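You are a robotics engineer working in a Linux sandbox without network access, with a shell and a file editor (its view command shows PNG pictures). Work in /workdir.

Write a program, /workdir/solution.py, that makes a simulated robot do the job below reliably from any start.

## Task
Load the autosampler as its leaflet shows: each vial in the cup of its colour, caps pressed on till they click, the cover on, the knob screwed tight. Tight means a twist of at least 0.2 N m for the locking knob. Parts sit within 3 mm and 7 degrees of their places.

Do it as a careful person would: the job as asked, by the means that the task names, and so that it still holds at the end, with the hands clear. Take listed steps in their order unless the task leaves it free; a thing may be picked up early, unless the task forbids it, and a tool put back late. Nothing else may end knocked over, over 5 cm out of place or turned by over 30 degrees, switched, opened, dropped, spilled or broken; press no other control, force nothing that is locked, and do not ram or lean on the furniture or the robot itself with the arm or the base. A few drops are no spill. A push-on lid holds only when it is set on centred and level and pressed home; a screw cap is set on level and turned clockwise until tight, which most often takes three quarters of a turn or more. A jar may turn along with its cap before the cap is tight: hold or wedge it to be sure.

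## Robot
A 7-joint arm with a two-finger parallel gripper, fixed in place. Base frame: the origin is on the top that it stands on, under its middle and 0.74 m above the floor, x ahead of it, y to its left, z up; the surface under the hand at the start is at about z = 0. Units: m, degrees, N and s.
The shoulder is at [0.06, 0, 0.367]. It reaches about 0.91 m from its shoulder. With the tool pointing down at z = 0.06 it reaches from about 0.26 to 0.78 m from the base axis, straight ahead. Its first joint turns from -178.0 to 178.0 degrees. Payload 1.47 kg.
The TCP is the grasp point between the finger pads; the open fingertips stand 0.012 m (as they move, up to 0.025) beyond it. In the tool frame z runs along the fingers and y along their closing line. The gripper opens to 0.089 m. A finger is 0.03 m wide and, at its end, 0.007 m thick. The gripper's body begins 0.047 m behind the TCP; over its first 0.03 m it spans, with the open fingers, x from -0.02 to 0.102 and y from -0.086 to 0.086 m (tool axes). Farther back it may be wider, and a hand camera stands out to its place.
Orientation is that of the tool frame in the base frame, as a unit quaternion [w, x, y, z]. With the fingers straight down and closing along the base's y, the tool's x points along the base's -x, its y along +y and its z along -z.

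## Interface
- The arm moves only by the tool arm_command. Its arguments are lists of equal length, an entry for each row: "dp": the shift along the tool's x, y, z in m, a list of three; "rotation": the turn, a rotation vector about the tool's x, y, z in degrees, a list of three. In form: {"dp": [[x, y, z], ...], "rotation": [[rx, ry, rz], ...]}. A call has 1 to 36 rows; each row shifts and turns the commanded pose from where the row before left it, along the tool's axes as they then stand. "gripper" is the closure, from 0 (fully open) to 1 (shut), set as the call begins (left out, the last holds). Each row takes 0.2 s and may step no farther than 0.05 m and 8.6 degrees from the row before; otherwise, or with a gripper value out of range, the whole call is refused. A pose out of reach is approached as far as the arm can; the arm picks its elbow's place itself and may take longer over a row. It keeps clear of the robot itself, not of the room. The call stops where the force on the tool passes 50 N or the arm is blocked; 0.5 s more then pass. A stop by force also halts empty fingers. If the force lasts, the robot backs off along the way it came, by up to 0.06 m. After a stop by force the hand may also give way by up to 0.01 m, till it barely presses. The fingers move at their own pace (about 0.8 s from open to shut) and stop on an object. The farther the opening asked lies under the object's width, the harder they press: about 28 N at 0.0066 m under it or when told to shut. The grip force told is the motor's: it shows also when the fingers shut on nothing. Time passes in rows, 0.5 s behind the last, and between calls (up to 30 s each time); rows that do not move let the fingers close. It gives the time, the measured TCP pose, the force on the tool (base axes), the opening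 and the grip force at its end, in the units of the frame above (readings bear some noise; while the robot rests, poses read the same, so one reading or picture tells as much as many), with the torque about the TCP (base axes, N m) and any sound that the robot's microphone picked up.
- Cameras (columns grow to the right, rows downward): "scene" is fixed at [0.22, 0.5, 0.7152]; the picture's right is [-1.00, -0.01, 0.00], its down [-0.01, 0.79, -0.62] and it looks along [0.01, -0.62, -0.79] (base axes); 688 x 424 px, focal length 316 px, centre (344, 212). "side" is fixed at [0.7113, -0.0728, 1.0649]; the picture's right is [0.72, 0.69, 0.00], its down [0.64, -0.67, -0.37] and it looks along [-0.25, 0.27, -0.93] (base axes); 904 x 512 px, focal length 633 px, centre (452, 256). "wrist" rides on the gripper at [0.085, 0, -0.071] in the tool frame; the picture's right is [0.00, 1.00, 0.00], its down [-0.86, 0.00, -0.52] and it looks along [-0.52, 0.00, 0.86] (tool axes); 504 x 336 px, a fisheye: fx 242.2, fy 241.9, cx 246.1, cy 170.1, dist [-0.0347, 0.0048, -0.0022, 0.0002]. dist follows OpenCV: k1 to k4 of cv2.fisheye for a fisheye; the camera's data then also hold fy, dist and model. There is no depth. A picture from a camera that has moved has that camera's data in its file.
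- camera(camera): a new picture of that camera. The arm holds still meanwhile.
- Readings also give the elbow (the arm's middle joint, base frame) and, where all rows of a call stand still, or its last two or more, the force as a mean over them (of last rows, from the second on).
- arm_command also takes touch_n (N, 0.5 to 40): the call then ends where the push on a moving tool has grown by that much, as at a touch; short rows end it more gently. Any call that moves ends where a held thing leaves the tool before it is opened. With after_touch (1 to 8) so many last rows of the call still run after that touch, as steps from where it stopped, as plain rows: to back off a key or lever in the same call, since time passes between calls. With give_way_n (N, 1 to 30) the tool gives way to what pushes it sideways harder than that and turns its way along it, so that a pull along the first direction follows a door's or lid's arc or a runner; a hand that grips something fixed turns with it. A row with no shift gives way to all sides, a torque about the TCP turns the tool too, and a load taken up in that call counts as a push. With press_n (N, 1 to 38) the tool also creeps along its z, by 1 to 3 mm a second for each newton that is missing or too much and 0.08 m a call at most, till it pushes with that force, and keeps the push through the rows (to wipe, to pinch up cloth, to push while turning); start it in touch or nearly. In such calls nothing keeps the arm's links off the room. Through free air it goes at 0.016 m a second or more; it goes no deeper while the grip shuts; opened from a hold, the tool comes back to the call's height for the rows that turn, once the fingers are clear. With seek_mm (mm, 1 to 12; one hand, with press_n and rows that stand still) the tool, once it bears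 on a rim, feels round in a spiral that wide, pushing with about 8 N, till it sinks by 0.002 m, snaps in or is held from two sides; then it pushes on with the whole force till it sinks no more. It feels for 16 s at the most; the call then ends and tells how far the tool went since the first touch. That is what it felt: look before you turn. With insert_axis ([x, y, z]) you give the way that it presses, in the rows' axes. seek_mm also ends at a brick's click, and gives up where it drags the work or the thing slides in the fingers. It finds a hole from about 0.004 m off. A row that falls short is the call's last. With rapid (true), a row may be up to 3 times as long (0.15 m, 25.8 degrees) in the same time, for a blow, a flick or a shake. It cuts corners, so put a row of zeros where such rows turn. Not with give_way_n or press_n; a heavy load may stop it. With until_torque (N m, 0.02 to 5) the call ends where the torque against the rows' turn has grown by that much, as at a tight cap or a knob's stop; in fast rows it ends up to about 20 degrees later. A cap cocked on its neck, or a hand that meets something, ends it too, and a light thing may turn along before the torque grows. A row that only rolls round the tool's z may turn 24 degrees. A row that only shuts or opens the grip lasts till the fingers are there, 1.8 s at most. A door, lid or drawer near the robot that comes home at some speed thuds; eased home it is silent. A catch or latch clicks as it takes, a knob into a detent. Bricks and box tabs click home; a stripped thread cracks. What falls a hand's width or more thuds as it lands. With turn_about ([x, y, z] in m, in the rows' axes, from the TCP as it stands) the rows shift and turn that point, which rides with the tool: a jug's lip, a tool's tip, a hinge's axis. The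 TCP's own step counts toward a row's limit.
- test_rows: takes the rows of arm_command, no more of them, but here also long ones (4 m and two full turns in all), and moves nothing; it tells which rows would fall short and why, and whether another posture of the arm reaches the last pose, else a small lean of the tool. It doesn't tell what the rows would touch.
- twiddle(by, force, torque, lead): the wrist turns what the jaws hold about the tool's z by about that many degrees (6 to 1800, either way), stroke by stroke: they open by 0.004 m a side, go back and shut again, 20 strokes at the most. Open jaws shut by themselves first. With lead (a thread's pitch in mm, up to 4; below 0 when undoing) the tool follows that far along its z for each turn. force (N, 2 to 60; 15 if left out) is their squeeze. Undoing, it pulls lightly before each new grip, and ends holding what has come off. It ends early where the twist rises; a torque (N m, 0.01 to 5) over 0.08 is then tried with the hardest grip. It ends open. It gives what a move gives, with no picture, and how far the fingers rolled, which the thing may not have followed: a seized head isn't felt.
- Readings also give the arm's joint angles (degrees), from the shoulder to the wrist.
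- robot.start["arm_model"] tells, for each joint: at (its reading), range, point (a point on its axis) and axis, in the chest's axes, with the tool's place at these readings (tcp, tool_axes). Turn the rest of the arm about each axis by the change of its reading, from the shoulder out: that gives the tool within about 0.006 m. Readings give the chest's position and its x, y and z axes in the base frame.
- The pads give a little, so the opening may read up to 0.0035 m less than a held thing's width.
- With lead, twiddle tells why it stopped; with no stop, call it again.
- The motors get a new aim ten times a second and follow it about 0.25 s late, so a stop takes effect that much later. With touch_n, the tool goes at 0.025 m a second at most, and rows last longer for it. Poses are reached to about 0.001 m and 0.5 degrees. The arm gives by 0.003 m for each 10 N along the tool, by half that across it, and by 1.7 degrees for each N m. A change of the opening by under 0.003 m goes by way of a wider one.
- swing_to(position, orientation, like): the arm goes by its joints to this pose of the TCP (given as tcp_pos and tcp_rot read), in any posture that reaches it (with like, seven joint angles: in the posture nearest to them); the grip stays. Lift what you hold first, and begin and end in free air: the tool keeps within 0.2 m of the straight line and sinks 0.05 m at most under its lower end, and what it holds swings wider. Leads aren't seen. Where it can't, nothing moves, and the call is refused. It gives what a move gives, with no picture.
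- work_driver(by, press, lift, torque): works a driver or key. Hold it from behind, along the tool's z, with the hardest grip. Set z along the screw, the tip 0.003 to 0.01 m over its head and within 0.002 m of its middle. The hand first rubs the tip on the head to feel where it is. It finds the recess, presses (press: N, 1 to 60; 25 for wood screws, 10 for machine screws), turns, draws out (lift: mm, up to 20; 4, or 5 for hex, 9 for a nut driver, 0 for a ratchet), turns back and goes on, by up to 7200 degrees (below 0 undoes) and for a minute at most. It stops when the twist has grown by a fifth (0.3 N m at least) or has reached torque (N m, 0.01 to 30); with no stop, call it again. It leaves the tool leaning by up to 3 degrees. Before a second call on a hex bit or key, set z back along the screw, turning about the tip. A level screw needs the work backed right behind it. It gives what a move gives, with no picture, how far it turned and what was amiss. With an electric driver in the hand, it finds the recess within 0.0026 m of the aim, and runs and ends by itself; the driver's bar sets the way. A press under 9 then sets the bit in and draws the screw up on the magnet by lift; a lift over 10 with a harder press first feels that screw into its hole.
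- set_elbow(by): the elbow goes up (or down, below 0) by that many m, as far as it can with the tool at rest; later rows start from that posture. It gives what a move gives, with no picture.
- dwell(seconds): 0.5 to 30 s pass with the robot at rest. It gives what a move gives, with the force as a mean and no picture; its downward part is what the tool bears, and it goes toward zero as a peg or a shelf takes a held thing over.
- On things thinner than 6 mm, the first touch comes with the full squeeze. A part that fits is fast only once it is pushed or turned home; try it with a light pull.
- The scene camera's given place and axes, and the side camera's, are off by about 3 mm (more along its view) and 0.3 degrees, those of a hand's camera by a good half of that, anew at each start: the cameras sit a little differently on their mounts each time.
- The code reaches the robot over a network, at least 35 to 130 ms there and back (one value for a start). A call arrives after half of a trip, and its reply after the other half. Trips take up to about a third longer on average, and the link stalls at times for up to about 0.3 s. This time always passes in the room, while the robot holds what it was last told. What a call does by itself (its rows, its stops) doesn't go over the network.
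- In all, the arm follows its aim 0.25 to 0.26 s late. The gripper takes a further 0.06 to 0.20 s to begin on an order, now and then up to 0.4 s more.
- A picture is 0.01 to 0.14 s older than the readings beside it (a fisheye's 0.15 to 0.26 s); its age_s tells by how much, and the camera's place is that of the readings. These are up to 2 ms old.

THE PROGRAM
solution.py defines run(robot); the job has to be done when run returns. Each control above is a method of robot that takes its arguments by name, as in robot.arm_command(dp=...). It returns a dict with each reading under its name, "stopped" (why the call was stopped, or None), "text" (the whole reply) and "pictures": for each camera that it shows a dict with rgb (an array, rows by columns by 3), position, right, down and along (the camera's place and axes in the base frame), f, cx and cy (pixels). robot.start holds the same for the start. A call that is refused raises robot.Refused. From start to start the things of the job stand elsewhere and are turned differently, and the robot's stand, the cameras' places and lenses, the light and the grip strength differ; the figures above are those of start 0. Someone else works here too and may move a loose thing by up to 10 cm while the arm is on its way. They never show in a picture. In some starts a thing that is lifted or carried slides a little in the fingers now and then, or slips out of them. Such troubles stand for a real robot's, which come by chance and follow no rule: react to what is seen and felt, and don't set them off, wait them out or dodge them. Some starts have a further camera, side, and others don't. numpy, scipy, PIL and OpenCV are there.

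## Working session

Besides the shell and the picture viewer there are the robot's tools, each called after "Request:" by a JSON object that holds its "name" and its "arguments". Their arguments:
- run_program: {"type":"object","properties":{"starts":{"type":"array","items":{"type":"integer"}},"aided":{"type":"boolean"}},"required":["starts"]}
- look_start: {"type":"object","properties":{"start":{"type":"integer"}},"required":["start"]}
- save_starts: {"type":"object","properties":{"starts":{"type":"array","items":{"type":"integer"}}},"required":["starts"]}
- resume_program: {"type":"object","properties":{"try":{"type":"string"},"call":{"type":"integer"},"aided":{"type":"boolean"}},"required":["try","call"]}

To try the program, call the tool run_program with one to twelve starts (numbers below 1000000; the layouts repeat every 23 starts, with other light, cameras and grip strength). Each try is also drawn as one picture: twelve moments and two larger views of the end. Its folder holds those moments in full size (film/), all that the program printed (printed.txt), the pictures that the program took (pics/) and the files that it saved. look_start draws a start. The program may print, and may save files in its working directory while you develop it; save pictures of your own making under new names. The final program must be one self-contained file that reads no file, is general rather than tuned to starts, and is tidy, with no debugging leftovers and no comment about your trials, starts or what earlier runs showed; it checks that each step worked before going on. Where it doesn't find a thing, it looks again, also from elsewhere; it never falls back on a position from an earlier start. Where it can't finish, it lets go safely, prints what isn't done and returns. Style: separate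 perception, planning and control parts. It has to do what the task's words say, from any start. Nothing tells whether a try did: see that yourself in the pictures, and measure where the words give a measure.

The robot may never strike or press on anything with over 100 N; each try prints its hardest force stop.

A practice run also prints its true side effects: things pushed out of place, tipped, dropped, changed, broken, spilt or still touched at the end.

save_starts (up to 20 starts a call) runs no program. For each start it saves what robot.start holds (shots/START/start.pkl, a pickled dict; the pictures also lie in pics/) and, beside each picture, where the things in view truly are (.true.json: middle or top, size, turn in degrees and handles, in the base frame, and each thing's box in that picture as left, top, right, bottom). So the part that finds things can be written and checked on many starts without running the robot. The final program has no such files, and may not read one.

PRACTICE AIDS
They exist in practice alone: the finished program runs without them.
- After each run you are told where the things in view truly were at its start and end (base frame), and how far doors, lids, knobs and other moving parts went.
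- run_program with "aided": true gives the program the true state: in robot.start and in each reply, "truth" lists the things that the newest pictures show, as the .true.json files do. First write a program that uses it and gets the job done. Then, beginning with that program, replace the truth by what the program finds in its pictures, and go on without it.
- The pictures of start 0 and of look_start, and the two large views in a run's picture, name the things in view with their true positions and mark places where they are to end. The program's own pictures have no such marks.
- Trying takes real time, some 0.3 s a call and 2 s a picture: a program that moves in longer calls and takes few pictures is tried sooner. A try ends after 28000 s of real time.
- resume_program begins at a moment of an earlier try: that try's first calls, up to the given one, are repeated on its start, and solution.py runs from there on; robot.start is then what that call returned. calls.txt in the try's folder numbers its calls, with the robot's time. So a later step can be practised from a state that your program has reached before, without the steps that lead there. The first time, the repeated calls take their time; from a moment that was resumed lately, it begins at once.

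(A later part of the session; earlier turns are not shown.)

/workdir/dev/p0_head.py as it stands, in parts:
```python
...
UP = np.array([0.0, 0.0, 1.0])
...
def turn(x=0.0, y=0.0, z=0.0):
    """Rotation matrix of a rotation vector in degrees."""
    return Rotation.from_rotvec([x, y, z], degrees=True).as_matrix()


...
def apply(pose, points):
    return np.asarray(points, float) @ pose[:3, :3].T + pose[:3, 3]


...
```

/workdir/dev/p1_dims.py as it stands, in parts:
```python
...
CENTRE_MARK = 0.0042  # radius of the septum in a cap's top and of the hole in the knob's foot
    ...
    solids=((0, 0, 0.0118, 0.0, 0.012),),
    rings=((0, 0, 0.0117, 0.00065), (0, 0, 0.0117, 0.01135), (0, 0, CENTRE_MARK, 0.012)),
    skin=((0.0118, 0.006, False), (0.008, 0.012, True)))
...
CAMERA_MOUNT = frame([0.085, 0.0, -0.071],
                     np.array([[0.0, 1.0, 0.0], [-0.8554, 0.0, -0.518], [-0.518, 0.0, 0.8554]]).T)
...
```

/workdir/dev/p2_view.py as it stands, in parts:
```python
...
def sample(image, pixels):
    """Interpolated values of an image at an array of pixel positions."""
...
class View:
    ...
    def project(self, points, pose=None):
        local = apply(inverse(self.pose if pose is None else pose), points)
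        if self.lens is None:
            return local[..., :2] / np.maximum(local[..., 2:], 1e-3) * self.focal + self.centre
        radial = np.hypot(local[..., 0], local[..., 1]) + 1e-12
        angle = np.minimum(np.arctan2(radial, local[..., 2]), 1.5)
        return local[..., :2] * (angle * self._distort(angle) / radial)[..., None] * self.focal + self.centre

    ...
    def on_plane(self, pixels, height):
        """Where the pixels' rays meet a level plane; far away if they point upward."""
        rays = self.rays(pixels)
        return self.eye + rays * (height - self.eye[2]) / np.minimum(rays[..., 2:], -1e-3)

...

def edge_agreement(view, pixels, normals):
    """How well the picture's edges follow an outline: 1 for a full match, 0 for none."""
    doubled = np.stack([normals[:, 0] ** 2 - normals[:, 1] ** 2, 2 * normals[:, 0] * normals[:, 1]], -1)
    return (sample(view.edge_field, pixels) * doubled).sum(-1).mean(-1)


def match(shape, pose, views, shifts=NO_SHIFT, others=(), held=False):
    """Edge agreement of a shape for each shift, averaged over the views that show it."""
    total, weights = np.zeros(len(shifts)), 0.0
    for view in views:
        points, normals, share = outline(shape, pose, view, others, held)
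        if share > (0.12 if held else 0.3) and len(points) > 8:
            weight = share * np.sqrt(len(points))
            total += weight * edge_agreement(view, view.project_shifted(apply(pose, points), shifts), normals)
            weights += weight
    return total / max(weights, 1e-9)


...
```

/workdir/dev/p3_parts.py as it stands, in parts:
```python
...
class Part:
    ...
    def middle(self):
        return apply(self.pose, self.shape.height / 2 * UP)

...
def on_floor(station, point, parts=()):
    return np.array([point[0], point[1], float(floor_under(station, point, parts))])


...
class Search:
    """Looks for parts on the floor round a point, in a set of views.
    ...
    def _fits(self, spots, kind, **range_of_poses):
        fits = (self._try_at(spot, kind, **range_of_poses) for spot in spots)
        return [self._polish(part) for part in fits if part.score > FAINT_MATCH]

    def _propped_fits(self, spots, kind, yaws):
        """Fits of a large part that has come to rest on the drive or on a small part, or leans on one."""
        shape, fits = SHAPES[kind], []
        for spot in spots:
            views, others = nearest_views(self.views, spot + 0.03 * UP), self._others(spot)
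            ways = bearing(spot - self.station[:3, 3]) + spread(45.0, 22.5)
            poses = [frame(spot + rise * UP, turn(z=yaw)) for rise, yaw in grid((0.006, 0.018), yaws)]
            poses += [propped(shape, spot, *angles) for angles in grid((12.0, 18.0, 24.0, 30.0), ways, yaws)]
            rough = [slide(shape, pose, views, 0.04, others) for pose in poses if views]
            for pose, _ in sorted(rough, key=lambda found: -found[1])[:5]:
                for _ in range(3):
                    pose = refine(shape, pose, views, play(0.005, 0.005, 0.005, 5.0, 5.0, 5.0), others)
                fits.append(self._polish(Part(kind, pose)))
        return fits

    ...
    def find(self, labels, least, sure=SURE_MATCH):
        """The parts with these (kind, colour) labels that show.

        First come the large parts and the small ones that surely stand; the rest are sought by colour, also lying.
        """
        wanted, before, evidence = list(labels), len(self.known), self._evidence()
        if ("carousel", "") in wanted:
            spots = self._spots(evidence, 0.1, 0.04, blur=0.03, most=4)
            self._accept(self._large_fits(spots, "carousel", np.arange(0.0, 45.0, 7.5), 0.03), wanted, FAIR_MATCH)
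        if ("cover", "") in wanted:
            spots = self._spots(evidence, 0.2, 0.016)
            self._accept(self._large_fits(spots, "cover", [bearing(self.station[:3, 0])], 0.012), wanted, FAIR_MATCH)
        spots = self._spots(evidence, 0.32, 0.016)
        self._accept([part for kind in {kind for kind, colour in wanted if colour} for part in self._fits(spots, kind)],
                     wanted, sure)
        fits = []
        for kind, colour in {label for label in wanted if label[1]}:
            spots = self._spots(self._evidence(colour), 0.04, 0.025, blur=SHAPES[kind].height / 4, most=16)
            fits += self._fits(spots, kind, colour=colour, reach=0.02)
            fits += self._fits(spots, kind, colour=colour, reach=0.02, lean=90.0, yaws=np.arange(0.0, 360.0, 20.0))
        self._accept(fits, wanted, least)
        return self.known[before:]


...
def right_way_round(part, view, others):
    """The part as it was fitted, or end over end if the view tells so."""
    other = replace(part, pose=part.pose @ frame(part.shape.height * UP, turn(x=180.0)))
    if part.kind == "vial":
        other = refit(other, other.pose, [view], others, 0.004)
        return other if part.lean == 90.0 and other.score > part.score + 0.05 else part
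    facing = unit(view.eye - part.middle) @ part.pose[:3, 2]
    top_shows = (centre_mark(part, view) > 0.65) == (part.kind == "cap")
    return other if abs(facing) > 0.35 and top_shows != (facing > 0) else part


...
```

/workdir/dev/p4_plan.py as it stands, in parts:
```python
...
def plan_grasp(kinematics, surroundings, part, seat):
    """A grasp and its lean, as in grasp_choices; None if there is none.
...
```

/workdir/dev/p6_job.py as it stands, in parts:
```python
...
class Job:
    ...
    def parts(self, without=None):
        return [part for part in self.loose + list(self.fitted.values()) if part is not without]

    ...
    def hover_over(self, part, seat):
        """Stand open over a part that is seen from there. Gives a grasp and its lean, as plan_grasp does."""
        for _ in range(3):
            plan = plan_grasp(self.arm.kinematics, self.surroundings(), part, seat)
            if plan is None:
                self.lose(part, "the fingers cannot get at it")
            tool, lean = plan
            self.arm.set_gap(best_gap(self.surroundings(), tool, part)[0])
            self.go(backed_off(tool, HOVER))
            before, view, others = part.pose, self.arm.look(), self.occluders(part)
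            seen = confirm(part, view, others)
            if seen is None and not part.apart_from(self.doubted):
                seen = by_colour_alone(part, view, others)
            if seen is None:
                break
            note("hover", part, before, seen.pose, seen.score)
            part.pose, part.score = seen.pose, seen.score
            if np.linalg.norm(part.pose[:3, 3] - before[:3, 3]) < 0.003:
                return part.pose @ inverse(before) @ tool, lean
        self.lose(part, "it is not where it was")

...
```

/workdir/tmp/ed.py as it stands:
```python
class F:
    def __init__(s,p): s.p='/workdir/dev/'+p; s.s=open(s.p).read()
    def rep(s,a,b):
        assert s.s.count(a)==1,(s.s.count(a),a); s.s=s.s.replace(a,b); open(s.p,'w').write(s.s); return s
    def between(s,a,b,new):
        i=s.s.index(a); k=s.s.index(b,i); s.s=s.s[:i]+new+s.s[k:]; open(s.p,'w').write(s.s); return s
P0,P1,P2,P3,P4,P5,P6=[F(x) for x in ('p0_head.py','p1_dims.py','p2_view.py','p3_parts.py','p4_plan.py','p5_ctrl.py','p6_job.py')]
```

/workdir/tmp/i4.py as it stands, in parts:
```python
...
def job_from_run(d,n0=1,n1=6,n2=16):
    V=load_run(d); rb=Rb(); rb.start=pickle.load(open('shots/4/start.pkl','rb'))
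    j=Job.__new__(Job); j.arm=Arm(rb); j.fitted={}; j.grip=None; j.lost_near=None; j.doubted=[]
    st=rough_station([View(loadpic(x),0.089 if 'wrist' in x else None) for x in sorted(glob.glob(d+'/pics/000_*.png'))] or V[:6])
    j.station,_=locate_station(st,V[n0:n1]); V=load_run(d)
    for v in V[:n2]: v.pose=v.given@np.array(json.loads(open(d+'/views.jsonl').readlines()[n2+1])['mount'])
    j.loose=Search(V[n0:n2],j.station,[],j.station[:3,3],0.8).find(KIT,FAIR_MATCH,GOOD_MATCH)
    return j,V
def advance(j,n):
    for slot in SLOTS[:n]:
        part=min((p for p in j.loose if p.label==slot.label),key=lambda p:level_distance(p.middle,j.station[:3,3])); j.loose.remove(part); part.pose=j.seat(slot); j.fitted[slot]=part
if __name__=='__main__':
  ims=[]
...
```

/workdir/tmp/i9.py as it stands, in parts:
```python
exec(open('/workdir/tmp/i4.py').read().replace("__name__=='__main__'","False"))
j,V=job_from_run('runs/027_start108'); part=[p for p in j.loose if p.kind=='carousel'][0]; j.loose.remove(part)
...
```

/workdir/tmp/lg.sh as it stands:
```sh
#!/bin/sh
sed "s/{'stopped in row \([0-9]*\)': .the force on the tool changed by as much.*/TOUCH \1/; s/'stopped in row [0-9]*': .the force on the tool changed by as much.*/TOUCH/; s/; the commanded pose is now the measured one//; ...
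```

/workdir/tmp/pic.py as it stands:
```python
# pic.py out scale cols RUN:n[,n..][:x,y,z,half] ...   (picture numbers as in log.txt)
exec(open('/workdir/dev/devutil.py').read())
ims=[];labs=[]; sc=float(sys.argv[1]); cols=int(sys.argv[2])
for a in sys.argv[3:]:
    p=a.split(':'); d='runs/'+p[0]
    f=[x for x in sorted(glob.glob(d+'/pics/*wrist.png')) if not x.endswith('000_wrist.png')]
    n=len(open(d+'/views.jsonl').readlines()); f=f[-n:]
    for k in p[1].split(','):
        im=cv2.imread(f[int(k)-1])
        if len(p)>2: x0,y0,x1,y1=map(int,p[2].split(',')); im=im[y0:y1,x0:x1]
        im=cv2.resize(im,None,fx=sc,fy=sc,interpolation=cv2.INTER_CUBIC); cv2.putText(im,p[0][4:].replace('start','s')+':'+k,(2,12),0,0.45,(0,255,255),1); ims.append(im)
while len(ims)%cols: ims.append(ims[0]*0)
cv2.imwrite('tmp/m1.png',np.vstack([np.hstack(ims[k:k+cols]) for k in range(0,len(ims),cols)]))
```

View /workdir/tmp/m1.png

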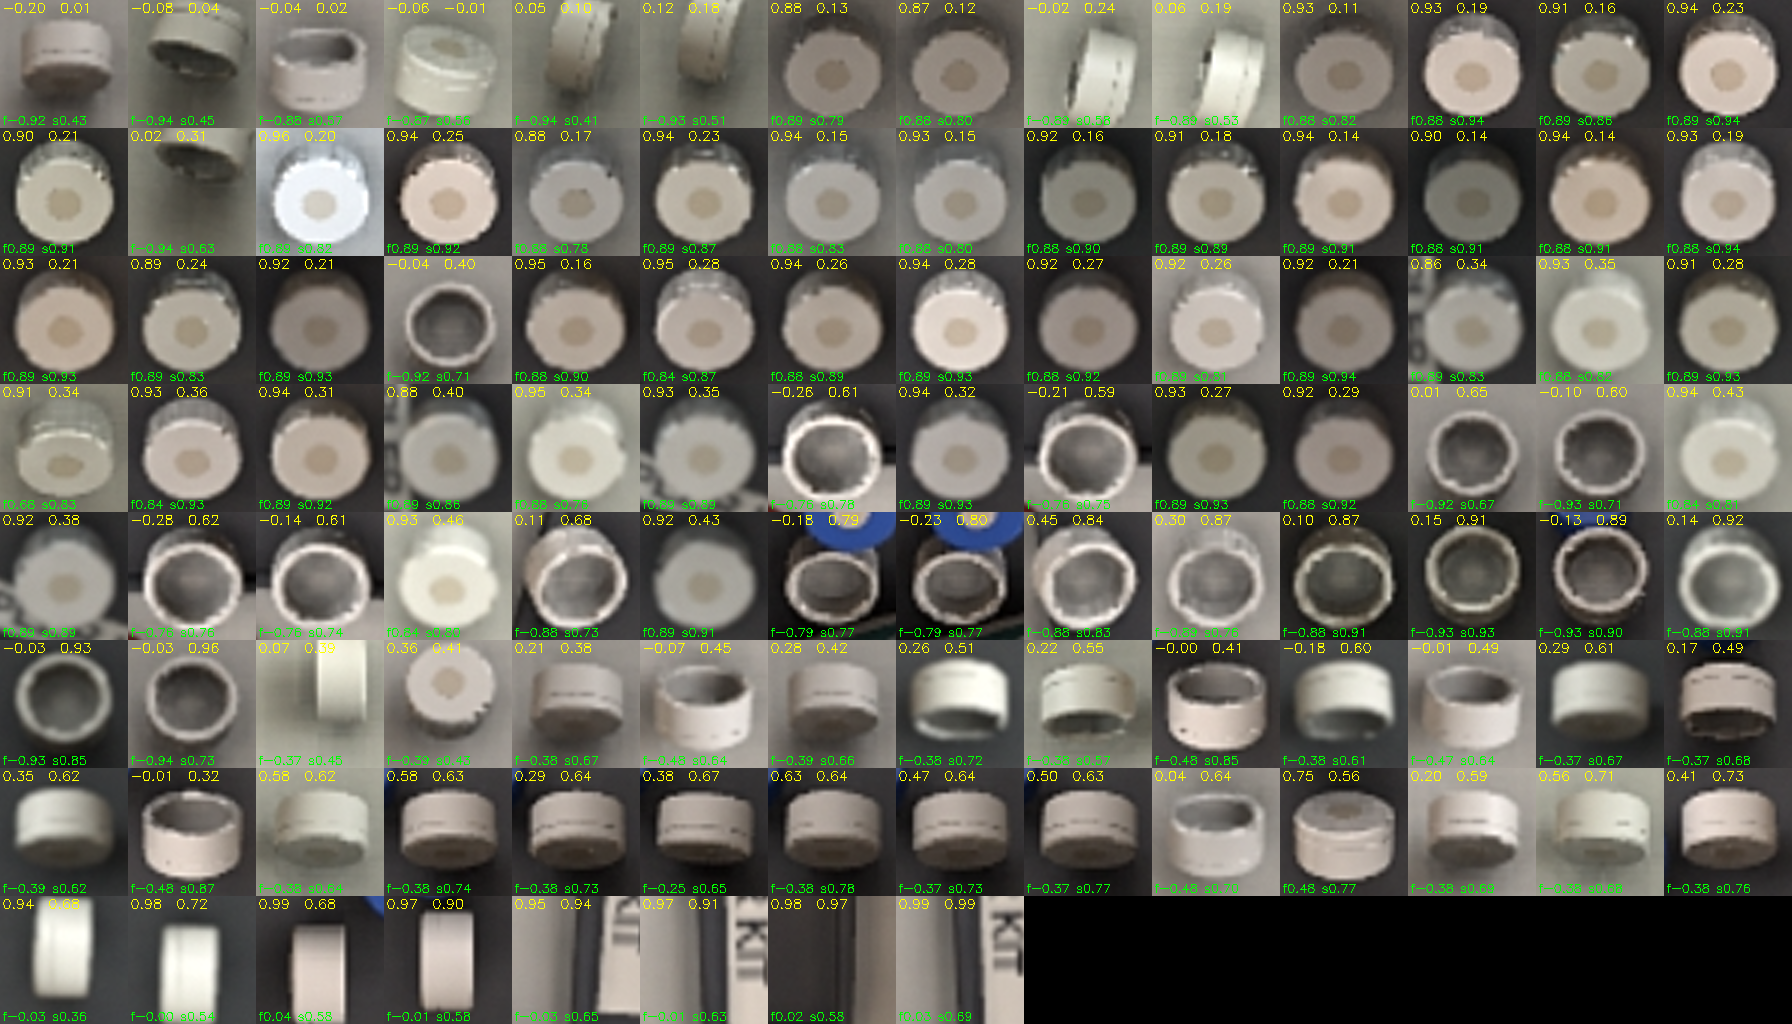

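View /workdir/tmp/m2.png

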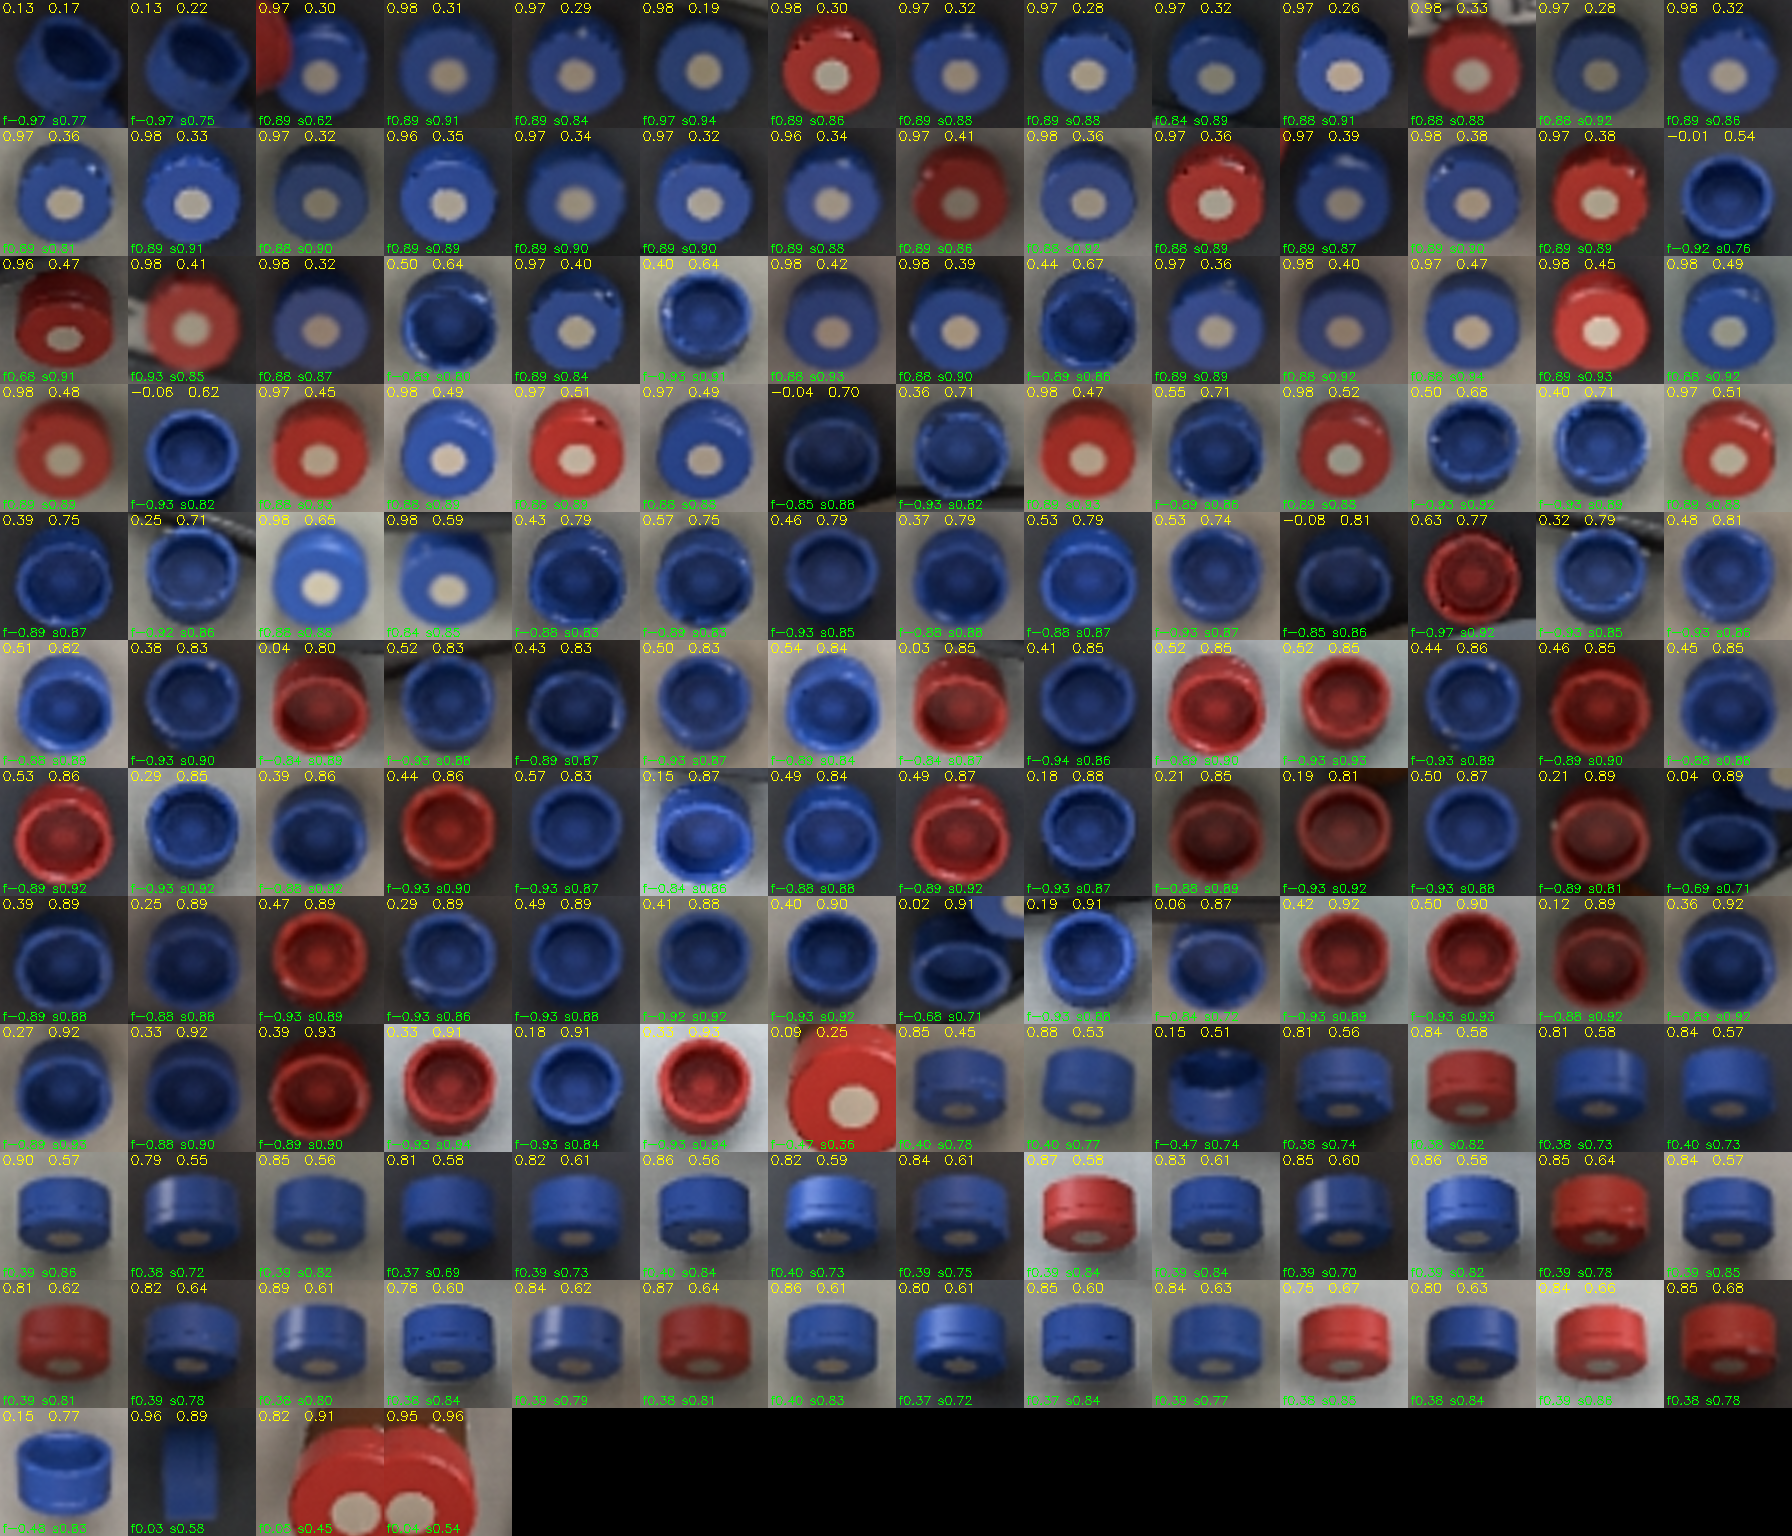

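```bash
cd /workdir; cat > tmp/e.py <<'E'
exec(open('tmp/ed.py').read())
P1.rep("""    rings=((0, 0, 0.0117, 0.00065), (0, 0, 0.0117, 0.01135), (0, 0, CENTRE_MARK, 0.012)),""",
"""    rings=((0, 0, 0.0096, 0.0), (0, 0, 0.0117, 0.00065), (0, 0, 0.0117, 0.01135), (0, 0, CENTRE_MARK, 0.012)),""")
P3.rep("""    return other if abs(facing) > 0.35 and top_shows != (facing > 0) else part""",
"""    return other if abs(facing) > (0.35 if part.vivid else 0.6) and top_shows != (facing > 0) else part""")
P3.rep("""            fits += self._fits(spots, kind, colour=colour, reach=0.02)
            fits += self._fits(spots, kind, colour=colour, reach=0.02, lean=90.0, yaws=np.arange(0.0, 360.0, 20.0))
""","""            for lean in (0.0, 90.0, 180.0) if kind == "cap" else (0.0, 90.0):
                yaws = np.arange(0.0, 360.0, 20.0) if lean == 90.0 else [0.0]
                fits += self._fits(spots, kind, colour=colour, reach=0.02, lean=lean, yaws=yaws)
""")
P6.rep("""        for _ in range(3):
            plan = plan_grasp(""","""        for tolerance in (0.003, 0.003, 0.007, 0.007):
            plan = plan_grasp(""")
P6.rep("""before[:3, 3]) < 0.003:""","""before[:3, 3]) < tolerance:""")
E
python3 tmp/e.py
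cat > tmp/j3.py <<'E'
exec(open('/workdir/tmp/i4.py').read().split("if __name__")[0])
old=edge_agreement
def cov(view,pixels,normals):
    d=np.stack([normals[:,0]**2-normals[:,1]**2,2*normals[:,0]*normals[:,1]],-1); d0=d-d.mean(0)
    return (sample(view.edge_field,pixels)*d0).sum(-1).mean(-1)/max((d0**2).sum(-1).mean(),0.3)
for run,sets in (('100',((61,62,63),(70,71,72),(73,74,75),(77,78,79))),('47',((63,64,65),(72,73,74),(76,77,78),(80,81,82))),('103',((62,63,64),(79,80,81),(85,86,87))),('105',((63,64,65),(69,70,71),(80,81,82)))):
    j,V=job_from_run('runs/028_start'+run); advance(j,9)
    j.loose=[p for p in j.loose if p.label!=('cap','white')]
    meta=[json.loads(l) for l in open('runs/028_start%s/views.jsonl'%run)]
    for pics in sets:
        views=[V[k-1] for k in pics]; near=views[1].on_plane(views[1].project(apply(views[1].tool,CAMERA_MOUNT[:3,3]+0.26*(turn(y=-19.)@UP))),0.006)
        for name,fn in (('old',old),('cov',cov)):
            edge_agreement=fn
            s=Search(views,j.station,j.parts(),on_floor(j.station,near),0.24)
            found=s.find([('cap','white')]*4,0.25)
            print(run,pics,name,[(round(p.score,2),p.lean,np.round(p.middle[:2]*1e3).tolist()) for p in found],flush=True)
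        edge_agreement=old
E
OMP_NUM_THREADS=1 python3 tmp/j3.py
```

```text
100 (61, 62, 63) old [(0.7, 0.0, [546.0, 195.0]), (0.5, 90.0, [568.0, -39.0]), (0.45, 90.0, [660.0, -86.0]), (0.4, 90.0, [668.0, 88.0])]
100 (61, 62, 63) cov [(0.7, 0.0, [546.0, 195.0]), (0.5, 90.0, [568.0, -39.0]), (0.35, 180.0, [739.0, -21.0]), (0.33, 90.0, [647.0, -73.0])]
100 (70, 71, 72) old [(0.62, 90.0, [627.0, 264.0]), (0.47, 90.0, [885.0, 243.0]), (0.43, 90.0, [668.0, 51.0]), (0.36, 180.0, [404.0, 220.0])]
100 (70, 71, 72) cov [(0.61, 90.0, [627.0, 264.0]), (0.36, 180.0, [404.0, 220.0]), (0.26, 90.0, [806.0, 85.0]), (0.26, 0.0, [467.0, 345.0])]
100 (73, 74, 75) old [(0.63, 90.0, [716.0, 423.0]), (0.57, 90.0, [803.0, 336.0]), (0.56, 90.0, [627.0, 264.0]), (0.53, 90.0, [907.0, 231.0])]
100 (73, 74, 75) cov [(0.43, 0.0, [620.0, 264.0]), (0.33, 180.0, [777.0, 26.0]), (0.29, 90.0, [700.0, 406.0]), (0.25, 90.0, [799.0, 49.0])]
100 (77, 78, 79) old [(0.66, 90.0, [492.0, 223.0]), (0.66, 90.0, [479.0, 209.0]), (0.61, 90.0, [627.0, 263.0]), (0.51, 90.0, [896.0, 243.0])]
100 (77, 78, 79) cov [(0.56, 90.0, [627.0, 263.0]), (0.46, 90.0, [493.0, 229.0]), (0.43, 90.0, [479.0, 209.0]), (0.28, 90.0, [977.0, 511.0])]
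47 (63, 64, 65) old [(0.79, 180.0, [348.0, -269.0]), (0.52, 180.0, [205.0, -396.0]), (0.39, 90.0, [408.0, -189.0]), (0.38, 90.0, [458.0, -189.0])]
47 (63, 64, 65) cov [(0.79, 180.0, [348.0, -269.0]), (0.52, 180.0, [205.0, -396.0]), (0.3, 90.0, [552.0, -388.0])]
47 (72, 73, 74) old [(0.63, 90.0, [791.0, 112.0]), (0.49, 90.0, [594.0, -136.0]), (0.39, 90.0, [775.0, -262.0]), (0.37, 90.0, [790.0, -292.0])]
47 (72, 73, 74) cov [(0.5, 90.0, [594.0, -136.0]), (0.39, 90.0, [775.0, -262.0]), (0.33, 90.0, [775.0, -317.0]), (0.31, 90.0, [794.0, 107.0])]
47 (76, 77, 78) old [(0.67, 90.0, [595.0, -135.0]), (0.36, 0.0, [585.0, -148.0]), (0.31, 90.0, [1054.0, -103.0]), (0.27, 180.0, [957.0, -149.0])]
47 (76, 77, 78) cov [(0.67, 90.0, [595.0, -136.0]), (0.35, 0.0, [585.0, -148.0]), (0.26, 90.0, [1024.0, -22.0]), (0.26, 90.0, [1006.0, -36.0])]
47 (80, 81, 82) old [(0.62, 90.0, [794.0, 110.0]), (0.54, 90.0, [594.0, -135.0]), (0.41, 90.0, [505.0, -174.0]), (0.39, 90.0, [420.0, -177.0])]
47 (80, 81, 82) cov [(0.54, 90.0, [594.0, -135.0]), (0.35, 90.0, [775.0, -262.0]), (0.3, 90.0, [775.0, -315.0]), (0.29, 90.0, [419.0, -194.0])]
103 (62, 63, 64) old [(0.83, 180.0, [539.0, 155.0]), (0.52, 90.0, [705.0, -23.0]), (0.38, 90.0, [669.0, 85.0]), (0.38, 90.0, [568.0, -45.0])]
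103 (62, 63, 64) cov [(0.82, 180.0, [539.0, 155.0]), (0.35, 90.0, [638.0, -66.0]), (0.32, 180.0, [352.0, 150.0]), (0.27, 180.0, [675.0, 68.0])]
103 (79, 80, 81) old [(0.74, 90.0, [640.0, 249.0]), (0.54, 90.0, [883.0, 247.0]), (0.53, 90.0, [858.0, 270.0]), (0.44, 180.0, [748.0, -0.0])]
103 (79, 80, 81) cov [(0.72, 90.0, [640.0, 249.0]), (0.54, 90.0, [415.0, 44.0]), (0.43, 180.0, [748.0, -0.0]), (0.35, 90.0, [876.0, 231.0])]
103 (85, 86, 87) old [(0.74, 90.0, [639.0, 249.0]), (0.55, 90.0, [876.0, 254.0]), (0.45, 180.0, [747.0, 1.0]), (0.4, 90.0, [852.0, 82.0])]
103 (85, 86, 87) cov [(0.73, 90.0, [639.0, 249.0]), (0.45, 90.0, [414.0, 48.0]), (0.43, 180.0, [747.0, 1.0]), (0.34, 90.0, [862.0, 239.0])]
105 (63, 64, 65) old [(0.58, 0.0, [377.0, 184.0]), (0.3, 90.0, [222.0, 56.0]), (0.29, 90.0, [158.0, 381.0]), (0.29, 180.0, [665.0, 188.0])]
105 (63, 64, 65) cov [(0.58, 0.0, [377.0, 184.0]), (0.33, 90.0, [648.0, 204.0]), (0.29, 90.0, [158.0, 381.0]), (0.27, 180.0, [580.0, 221.0])]
105 (69, 70, 71) old [(0.59, 180.0, [378.0, 185.0]), (0.5, 90.0, [600.0, 210.0]), (0.36, 90.0, [463.0, 263.0]), (0.36, 90.0, [563.0, -65.0])]
105 (69, 70, 71) cov [(0.59, 180.0, [378.0, 185.0]), (0.31, 90.0, [611.0, 222.0]), (0.29, 90.0, [569.0, -56.0]), (0.28, 180.0, [615.0, -71.0])]
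105 (80, 81, 82) old [(0.7, 180.0, [453.0, 340.0]), (0.35, 180.0, [702.0, 396.0]), (0.33, 90.0, [410.0, 245.0]), (0.32, 90.0, [445.0, 262.0])]
105 (80, 81, 82) cov [(0.7, 180.0, [453.0, 340.0]), (0.41, 90.0, [664.0, 158.0]), (0.34, 180.0, [702.0, 396.0]), (0.32, 90.0, [673.0, 487.0])]
```

```bash
cd /workdir; sh tmp/lg.sh runs/028_start110 230 | grep -B22 -A22 "TROUBLE it does not go on"; echo; sh tmp/lg.sh runs/028_start111 230 | grep -B14 -A10 "TROUBLE the robot refused"
```

```text
 #383 853.8 n9 -> [584.6 112.6 168.8] r2 t0.1 F [0. 0.1 0. ] g33.6/0 q3=9 
 #384 picture 113 rerr [ 0.5 -0.9 -0.4] pose-aim [-0.2 -0.2 -1. ]
seated red cap was [584.1 112.3 100. ] d [1.1 0.5 0. ] rot [0. 0. 0.] score 0.76
SLOT cover
 #385 855.3 n1 {'gripper': 0.354} -> [584.1 112.3 169.3] r2 t0.1 F [-0.2 0.1 0.2] g57.6/0 q3=9 
 #386 860.2 n21 -> [ 463.2 -103.3 105.5] r-8 t-0.1 F [ 0.3 -0.3 0. ] g57.6/0 q3=-3 
 #387 picture 114 rerr [ 1. -1. -0.1] pose-aim [ 0.2 -0.1 0.1]
hover cover was [ 464.5 -103. 6. ] d [-0.6 -0.2 0. ] rot [0. 0. 0.] score 0.92
 #388 862.4 n7 -> [ 464.4 -103.4 82.9] r-8 t-0.1 F [-0.1 -0.2 -0.1] g57.6/0 q3=-2 
 #389 865.6 n13 {'touch_n': 4.0} -> [ 464.7 -103.7 36.9] r-8 t-0.1 F [-0.5 -0.1 0.1] g57.6/0 q3=-1 
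 #390 867.3 n1 {'gripper': 1.0} -> [ 464.5 -103.8 36.7] r-8 t-0.1 F [ 0.1 -0. 0.2] g38.8/28 q3=-1 
 #391 picture 115 rerr [ 0.7 -0.9 -0.2] pose-aim [-0.3 -0.2 -0.4]
picked cover was [ 463.8 -103.2 6. ] d [-0.1 -0.3 -0. ] rot [-0. -0. 0.] score 0.79
 #392 873.4 n26 -> [585. 52.2 182.6] r-28 t0.2 F [ 0.1 -0.1 -0.5] g38.8/28 q3=3 
 #393 picture 116 rerr [ 0.8 -0.9 -0.1] pose-aim [0.2 0. 0.1]
held cover was [-0.5 -0. 30.6] d [-0.3 0.1 0.5] rot [-0. -0.5 -0. ] score 0.66
 before 0.65
 #394 875.1 n4 -> [584.5 51.2 179.3] r-28 t0.2 F [ 0. 0. -0.6] g38.8/27 q3=3 
 #395 878.5 n17 {'touch_n': 3.0} -> [585.1 51.5 149. ] r-28 t0.1 F [-0.3 -1. 1. ] g38.8/28 q3=2 TOUCH 14
 #396 879.7 n5 {'touch_n': 6.0} -> [585.1 51.5 149. ] r-28 t0.1 F [-0.5 0.4 -0.9] g38.8/28 q3=2 TOUCH 3
 #397 896.9 n3 {'press_n': 8.0, 'seek_mm': 4.0} -> [584. 51.6 149. ] r-29 t-0.0 F [-0. -0.6 6.8] g38.8/28 q3=2 {'the tool went since the first touch': [-0.0011, 0.0, 0.0]}
 #398 899.1 n8 -> [583.6 51.8 176.8] r-28 t-0.0 F [ 3.6 0.3 -1.6] g38.8/28 q3=2 
TROUBLE it does not go on
SLOT cover
 #399 905.1 n25 -> [ 399.9 -104.1 61.3] r-6 t-0.2 F [-0.1 -0.1 -0.6] g38.8/28 q3=-4 
 #400 908.2 n16 {'touch_n': 2.0} -> [ 401.1 -103.3 41.1] r-5 t0.1 F [-0.5 -1.2 -1.4] g38.8/28 q3=-2 TOUCH 12
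 #401 909.7 n1 {'gripper': 0.433} -> [ 400.9 -103.1 41. ] r-5 t0.1 F [-0. 0. -0.1] g50.2/0 q3=-2 
 #402 912.1 n9 -> [ 400.6 -103.4 85.7] r-5 t0.1 F [ 0. -0.2 0.2] g50.2/0 q3=-5 
 #403 913.2 n1 {'gripper': 0.354} -> [ 400.6 -103.4 85.6] r-5 t0.1 F [ 0. -0.4 -0.6] g57.4/0 q3=-5 
 #404 916.0 n11 -> [ 400.4 -102.8 107.1] r-5 t0.1 F [ 0.3 0. -0.1] g57.4/0 q3=-6 
 #405 picture 117 rerr [ 0.6 -1. -0.4] pose-aim [-0.3 0.1 -0.3]
hover cover was [ 400.8 -103.2 6. ] d [-0.1 0.1 0. ] rot [0. 0. 0.] score 0.92
 #406 918.2 n7 -> [ 400. -103. 81.4] r-5 t0.1 F [ 0.3 0.4 -0. ] g57.4/0 q3=-5 
 #407 921.4 n13 {'touch_n': 4.0} -> [ 400.2 -102.8 37.4] r-5 t0.1 F [-0.1 -0.3 -0. ] g57.4/0 q3=-2 
 #408 923.1 n1 {'gripper': 1.0} -> [ 400.7 -103.2 37.5] r-5 t0.1 F [-0. 0. 0.2] g38.9/28 q3=-2 
 #409 picture 118 rerr [ 0.6 -0.7 -0.3] pose-aim [ 0.3 -0. 0.4]
picked cover was [ 400.6 -103. 6. ] d [ 0.7 -0.1 -0. ] rot [-0. -0. 0.] score 0.78
 #410 929.4 n27 -> [583.7 51.4 183.5] r-28 t0.1 F [-0.2 0.2 -0.8] g38.9/28 q3=2 
 #411 picture 119 rerr [ 0.9 -0.7 -0.2] pose-aim [ 0.4 -0.3 0. ]
held cover was [ 0.6 -0. 31.6] d [-0.3 0.1 0.5] rot [-0. -0.4 0. ] score 0.65
 before 0.63
 #412 931.1 n4 -> [584.3 52.6 179.8] r-28 t0.1 F [ 0. 0.1 -0.8] g38.9/28 q3=2 
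 #413 932.5 n17 {'touch_n': 3.0} -> [584.4 52.5 174.5] r-28 t0.1 F [ 0.2 -1.4 -0.7] g38.9/28 q3=2 TOUCH 4
 #414 936.0 n15 {'touch_n': 6.0} -> [584.2 52.4 145.6] r-28 t0.1 F [-0.5 0. 1. ] g38.9/28 q3=2 TOUCH 14
 #415 937.2 n1 {'gripper': 0.433} -> [584.2 52.3 145.5] r-28 t0.1 F [-0.2 0. 0.2] g50.2/0 q3=2 

 #215 504.2 n9 -> [681.8 236.5 77.6] r144 t0.2 F [ 0.2 0. -0.2] g32.5/0 q3=31 
 #216 505.3 n1 {'gripper': 0.558} -> [681.8 236.5 77.5] r144 t0.2 F [0.1 0. 0.1] g39.4/0 q3=31 
 #217 513.2 n36 -> [619.4 253.2 124.2] r-37 t51.4 F [0.3 0.2 0.1] g39.4/0 q3=7 
 #218 515.7 n9 -> [618.7 252.8 78.5] r-39 t51.9 F [ 0. -0.2 -0.2] g39.4/0 q3=6 
 #219 picture 67 rerr [0.8 0.8 0.2] pose-aim [ 0.5 -0.3 0.3]
hover brown vial was [708.4 229.8 17.1] d [-1.4 -0.4 0. ] rot [ 0. 0. -0.5] score 0.58
 #220 517.9 n7 -> [637.3 249.5 64.5] r-39 t52.2 F [-0.2 0.2 -0.2] g39.4/0 q3=5 
 #221 521.1 n13 {'touch_n': 4.0} -> [670. 239.4 36. ] r-37 t52.2 F [ 0.1 -0.4 0. ] g39.4/0 q3=3 
 #222 522.4 n1 {'gripper': 1.0} -> [670. 239.4 36. ] r-37 t52.2 F [-0.1 0.1 -0. ] g21.9/28 q3=3 
 #223 picture 68 rerr [0.7 0.9 0.1] pose-aim [-0.2 0.1 -0.1]
picked brown vial was [707. 229.4 17.1] d [ 0.6 -0.4 -0. ] rot [-0. -0. 0.5] score 0.53
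 #224 527.5 n36 -> [640.8 234.3 155.8] r3 t11.9 F [-0.4 -0.2 0.3] g21.9/28 q3=56 {'out of reach, approached as far as the arm can': 'row 20 (row 20: the arm is stretched; short by 0.003 m and 6.0 degrees)'}
 #225 528.4 n5 -> [641.5 235.5 155. ] r3 t12.1 F [-0.4 -0.5 -0.4] g21.9/28 q3=61 {'out of reach, approached as far as the arm can': 'row 1 (row 1: the arm is stretched; short by 0.006 m and 0.0 degrees)'}
 #226 530.1 n16 -> [639.7 235.3 179.1] r3 t12.2 F [0.6 0.1 1. ] g21.9/28 q3=65 {'out of reach, approached as far as the arm can': 'row 5 (row 5: the arm is stretched; short by 0.012 m and 0.0 degrees)'}
TROUBLE the robot refused: it found no way there; nothing moved
SLOT brown vial at cup 8
 #227 531.3 set_e n0 {'by': 0.2} -> [639.7 235.3 179. ] r3 t12.2 F [-0.2 -0.2 -1.2] g21.9/28 q3=65 {'out of reach, approached as far as the arm can': 'row 1'}
 #228 536.1 n20 -> [669.8 234.1 59.6] r-7 t52.2 F [-0.4 0.1 -0.1] g21.9/28 q3=44 
 #229 539.7 n16 {'touch_n': 2.0} -> [670.9 233.9 35.8] r-7 t52.3 F [0.2 1.2 0.9] g21.9/28 q3=42 TOUCH 15
 #230 541.5 n1 {'gripper': 0.637} -> [670.9 233.8 35.8] r-7 t52.3 F [-0.3 -0.1 0. ] g32.6/0 q3=42 
 #231 543.9 n9 -> [670. 234. 81.] r-7 t52.3 F [-0. -0.2 -0.2] g32.6/0 q3=43 
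 #232 545.0 n1 {'gripper': 0.558} -> [670. 233.9 80.8] r-7 t52.3 F [-0.1 -0.2 -0.2] g39.8/0 q3=43 
 #233 546.4 set_e n0 {'by': 0.2} -> [670.2 233.8 80.8] r-7 t52.3 F [-0.8 -0.3 0.1] g39.8/0 q3=16 {'out of reach, approached as far as the arm can': 'row 1'}
 #234 550.9 n19 -> [619.6 219.1 78.1] r-7 t52.2 F [ 0.1 -0.2 0.2] g39.8/0 q3=17 
 #235 picture 69 rerr [0.9 0.6 0.2] pose-aim [ 0.3 -0.4 -0.1]
```

```bash
cd /workdir; cat > tmp/e.py <<'E'
exec(open('tmp/ed.py').read())
P2.between('def edge_agreement','def match(','''def edge_agreement(view, pixels, normals):
    """How well the picture's edges follow an outline: 1 for a full match, 0 for none or for mere stripes."""
    doubled = np.stack([normals[:, 0] ** 2 - normals[:, 1] ** 2, 2 * normals[:, 0] * normals[:, 1]], -1)
    doubled -= doubled.mean(0)
    return (sample(view.edge_field, pixels) * doubled).sum(-1).mean(-1) / max((doubled ** 2).sum(-1).mean(), 0.3)


''')
E
python3 tmp/e.py; cat tmp/d1.py; (OMP_NUM_THREADS=1 python3 tmp/d1.py > tmp/d1.out 2>&1 &) ; sh tmp/lg.sh runs/028_start107 200 | grep -A28 "INJECT DROP cover"; for r in runs/02[4-8]*; do grep -H "INJECT DROP cover" $r/log.txt; done
```

```text
exec(open('/workdir/dev/devutil.py').read())
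import multiprocessing as mp
cv2.setNumThreads(1)
NAME={'vial carousel':'carousel','carousel cover':'cover','snap cap':'cap'}
def one(i):
    V=load_run(f'data/s{i}'); t=time.time()
    st,sc=locate_station(rough_station(start_views(i)),V[:5]); M=inverse(V[0].given)@V[0].pose
    for v in V: v.pose=v.given@M
    P=Search(V,st,[],apply(st,[0,-0.1,0]),0.7).find(KIT,FAIR_MATCH,GOOD_MATCH); t1=time.time()-t
    st=calibrate(st,P,V); M=inverse(V[0].given)@V[0].pose
    miss=list(KIT); [miss.remove(p.label) for p in P]
    T=truth(i); errs=[]; bad=[]
    for p in P:
        if p.kind=='knob': continue
        c=[x for x in T if NAME.get(x['name'],'vial')==p.kind]
        x=min(c,key=lambda x:level_distance(x['centre'],p.middle),default=None); d=level_distance(x['centre'],p.middle) if x else 1
        if d>0.03 and p.kind=='cap' and p.score>0.55: continue
        if d>0.003 or x['tilt']!=p.lean: bad.append((str(p),round(d,3),round(p.score,2),p.lean))
        else:
            errs.append(d)
            if p.kind=='vial' and (x['name']=='blank vial',x['name']=='standard vial')!=(p.colour=='white',p.colour=='brown'): bad.append(('COL',str(p)))
            if p.kind=='carousel': ye=wrap(bearing(p.pose[:2,0])-x['yaw'])
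    e=inverse(true_station(i))@st
    print(i,'t %.0f %.0f'%(t1,time.time()-t),'st %.2f'%sc,np.round(e[:2,3]*1e3,1),round(bearing(e[:2,0]),1),'err %.1f'%(max(errs)*1e3),'cy %.1f'%locals().get('ye',99),'n',len(T),'min %.2f'%min(p.score for p in P),'miss',miss,'bad',bad,flush=True)
    return i,(st,M,[(p.kind,p.pose,p.score,p.colour) for p in P])
ids=[int(a) for a in sys.argv[1:]] or range(23)
with mp.Pool(2) as pool: R=dict(pool.map(one,ids,1))
if len(R)==23: pickle.dump(R,open('tmp/scene.pkl','wb'))
INJECT DROP cover [ 377. -253. 203.]
 #517 1138.9 n1 {'gripper': 0.32} -> [ 377.2 -252.9 203.3] r16 t0.1 F [ 0.1 -0. -0.2] g60.4/0 q3=13 
 #518 1141.1 n8 -> [ 377.9 -253.3 233.4] r16 t0.1 F [0.2 0.2 0.1] g60.4/0 q3=13 
 #519 1142.4 n1 {'gripper': 1.0} -> [ 377.8 -253.2 233.2] r16 t0.1 F [ 0. -0. 0.] g0.0/20 q3=13 
TROUBLE it slipped out of the fingers
SLOT cover
 #520 1146.9 n19 -> [ 372.8 -283.5 178.9] r-57 t-9.6 F [ 0.2 -0. -0.3] g0.0/20 q3=7 
 #521 picture 141 rerr [ 0.8 -0.6 0.3] pose-aim [ 0. -0.1 0.6]
 #522 1151.0 n17 -> [ 424.1 -290.8 171.4] r-0 t-20.1 F [ 0.4 0.2 -0.2] g0.0/20 q3=16 
 #523 picture 142 rerr [ 0.7 -0.5 0. ] pose-aim [-0. 0.1 -0. ]
 #524 1155.2 n17 -> [ 405.5 -241.9 177.5] r56 t-10.4 F [-0.1 0.2 -0. ] g0.0/20 q3=23 
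 #525 picture 143 rerr [ 0.8 -0.4 0.2] pose-aim [ 0.1 0.2 -0. ]
near [('cover', 0.3, 0.0, array([ 0.5755, -0.0243, 0.015 ]))]
 #526 1165.1 n1 {'gripper': 0.354} -> [ 405.6 -241.8 177.7] r56 t-10.4 F [ 0.1 0. -0.2] g57.3/0 q3=23 
 #527 1169.8 n20 -> [575.8 -23.6 108. ] r-20 t0.1 F [-0.1 -0. 0.6] g57.3/0 q3=23 
 #528 picture 144 rerr [ 0.4 -0.7 -0.1] pose-aim [-0.3 -0.1 -0.1]
TROUBLE it is not where it was
SLOT cover
 #529 1173.7 n16 -> [587.6 -50.4 172.8] r-57 t-9.8 F [0.1 0. 0.2] g57.3/0 q3=23 
 #530 picture 145 rerr [ 0.8 -0.4 0.1] pose-aim [-0. 0.4 0.3]
 #531 1177.8 n17 -> [635.1 -26.6 164.5] r-0 t-20.1 F [ 0.1 -0.1 -0. ] g57.3/0 q3=27 
 #532 picture 146 rerr [ 0.6 -0.5 -0.2] pose-aim [-0.1 -0. -0.2]
 #533 1182.0 n17 -> [591.7 -0.1 171.9] r57 t-10.3 F [-0.3 -0.4 -0.1] g57.3/0 q3=40 
 #534 picture 147 rerr [ 0.7 -0.2 0. ] pose-aim [0.1 0. 0.1]
near [('cover', 0.43, 0.0, array([ 0.3254, -0.2226, 0.015 ]))]
 #535 1190.1 n1 {'gripper': 0.354} -> [591.8 0.2 172.1] r57 t-10.3 F [-0.2 -0.3 -0.3] g57.3/0 q3=40 
 #536 1191.4 set_e n0 {'by': 0.2} -> [591.9 0.3 172. ] r57 t-10.3 F [ 0. -0.4 0.3] g57.3/0 q3=14 {'out of reach, approached as far as the arm can': 'row 1'}
 #537 1196.5 n22 -> [ 326.4 -222.6 106.7] r17 t-0.1 F [0.4 0.1 0.2] g57.3/0 q3=-5 
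 #538 picture 148 rerr [ 0.8 -0.6 -0.2] pose-aim [ 0.3 -0.4 -0.2]
runs/028_start107/log.txt:INJECT DROP cover [ 377. -253.  203.]
runs/028_start48/log.txt:INJECT DROP cover [ 356. -152.  178.]
```

```bash
cd /workdir; OMP_NUM_THREADS=1 python3 tmp/pic.py 1.3 2 028_start107:141,142,143,147; python3 - <<'E'
import json
L=[json.loads(l) for l in open('/workdir/runs/028_start107/views.jsonl')]
print([t for t in L[142]['truth'] if 'cover' in t['name'] or 'carousel' in t['name']])
E
```

```text
[{'name': 'vial carousel', 'centre': [0.5, -0.225, 0.081], 'size': [0.156, 0.156, 0.066], 'yaw': -179.0, 'tilt': 0, 'foot_top_z': [0.048, 0.114]}, {'name': 'carousel cover', 'centre': [0.389, -0.257, 0.067], 'size': [0.156, 0.156, 0.018], 'yaw': 160.0, 'tilt': 51, 'foot_top_z': [-0.017, 0.152]}]
```

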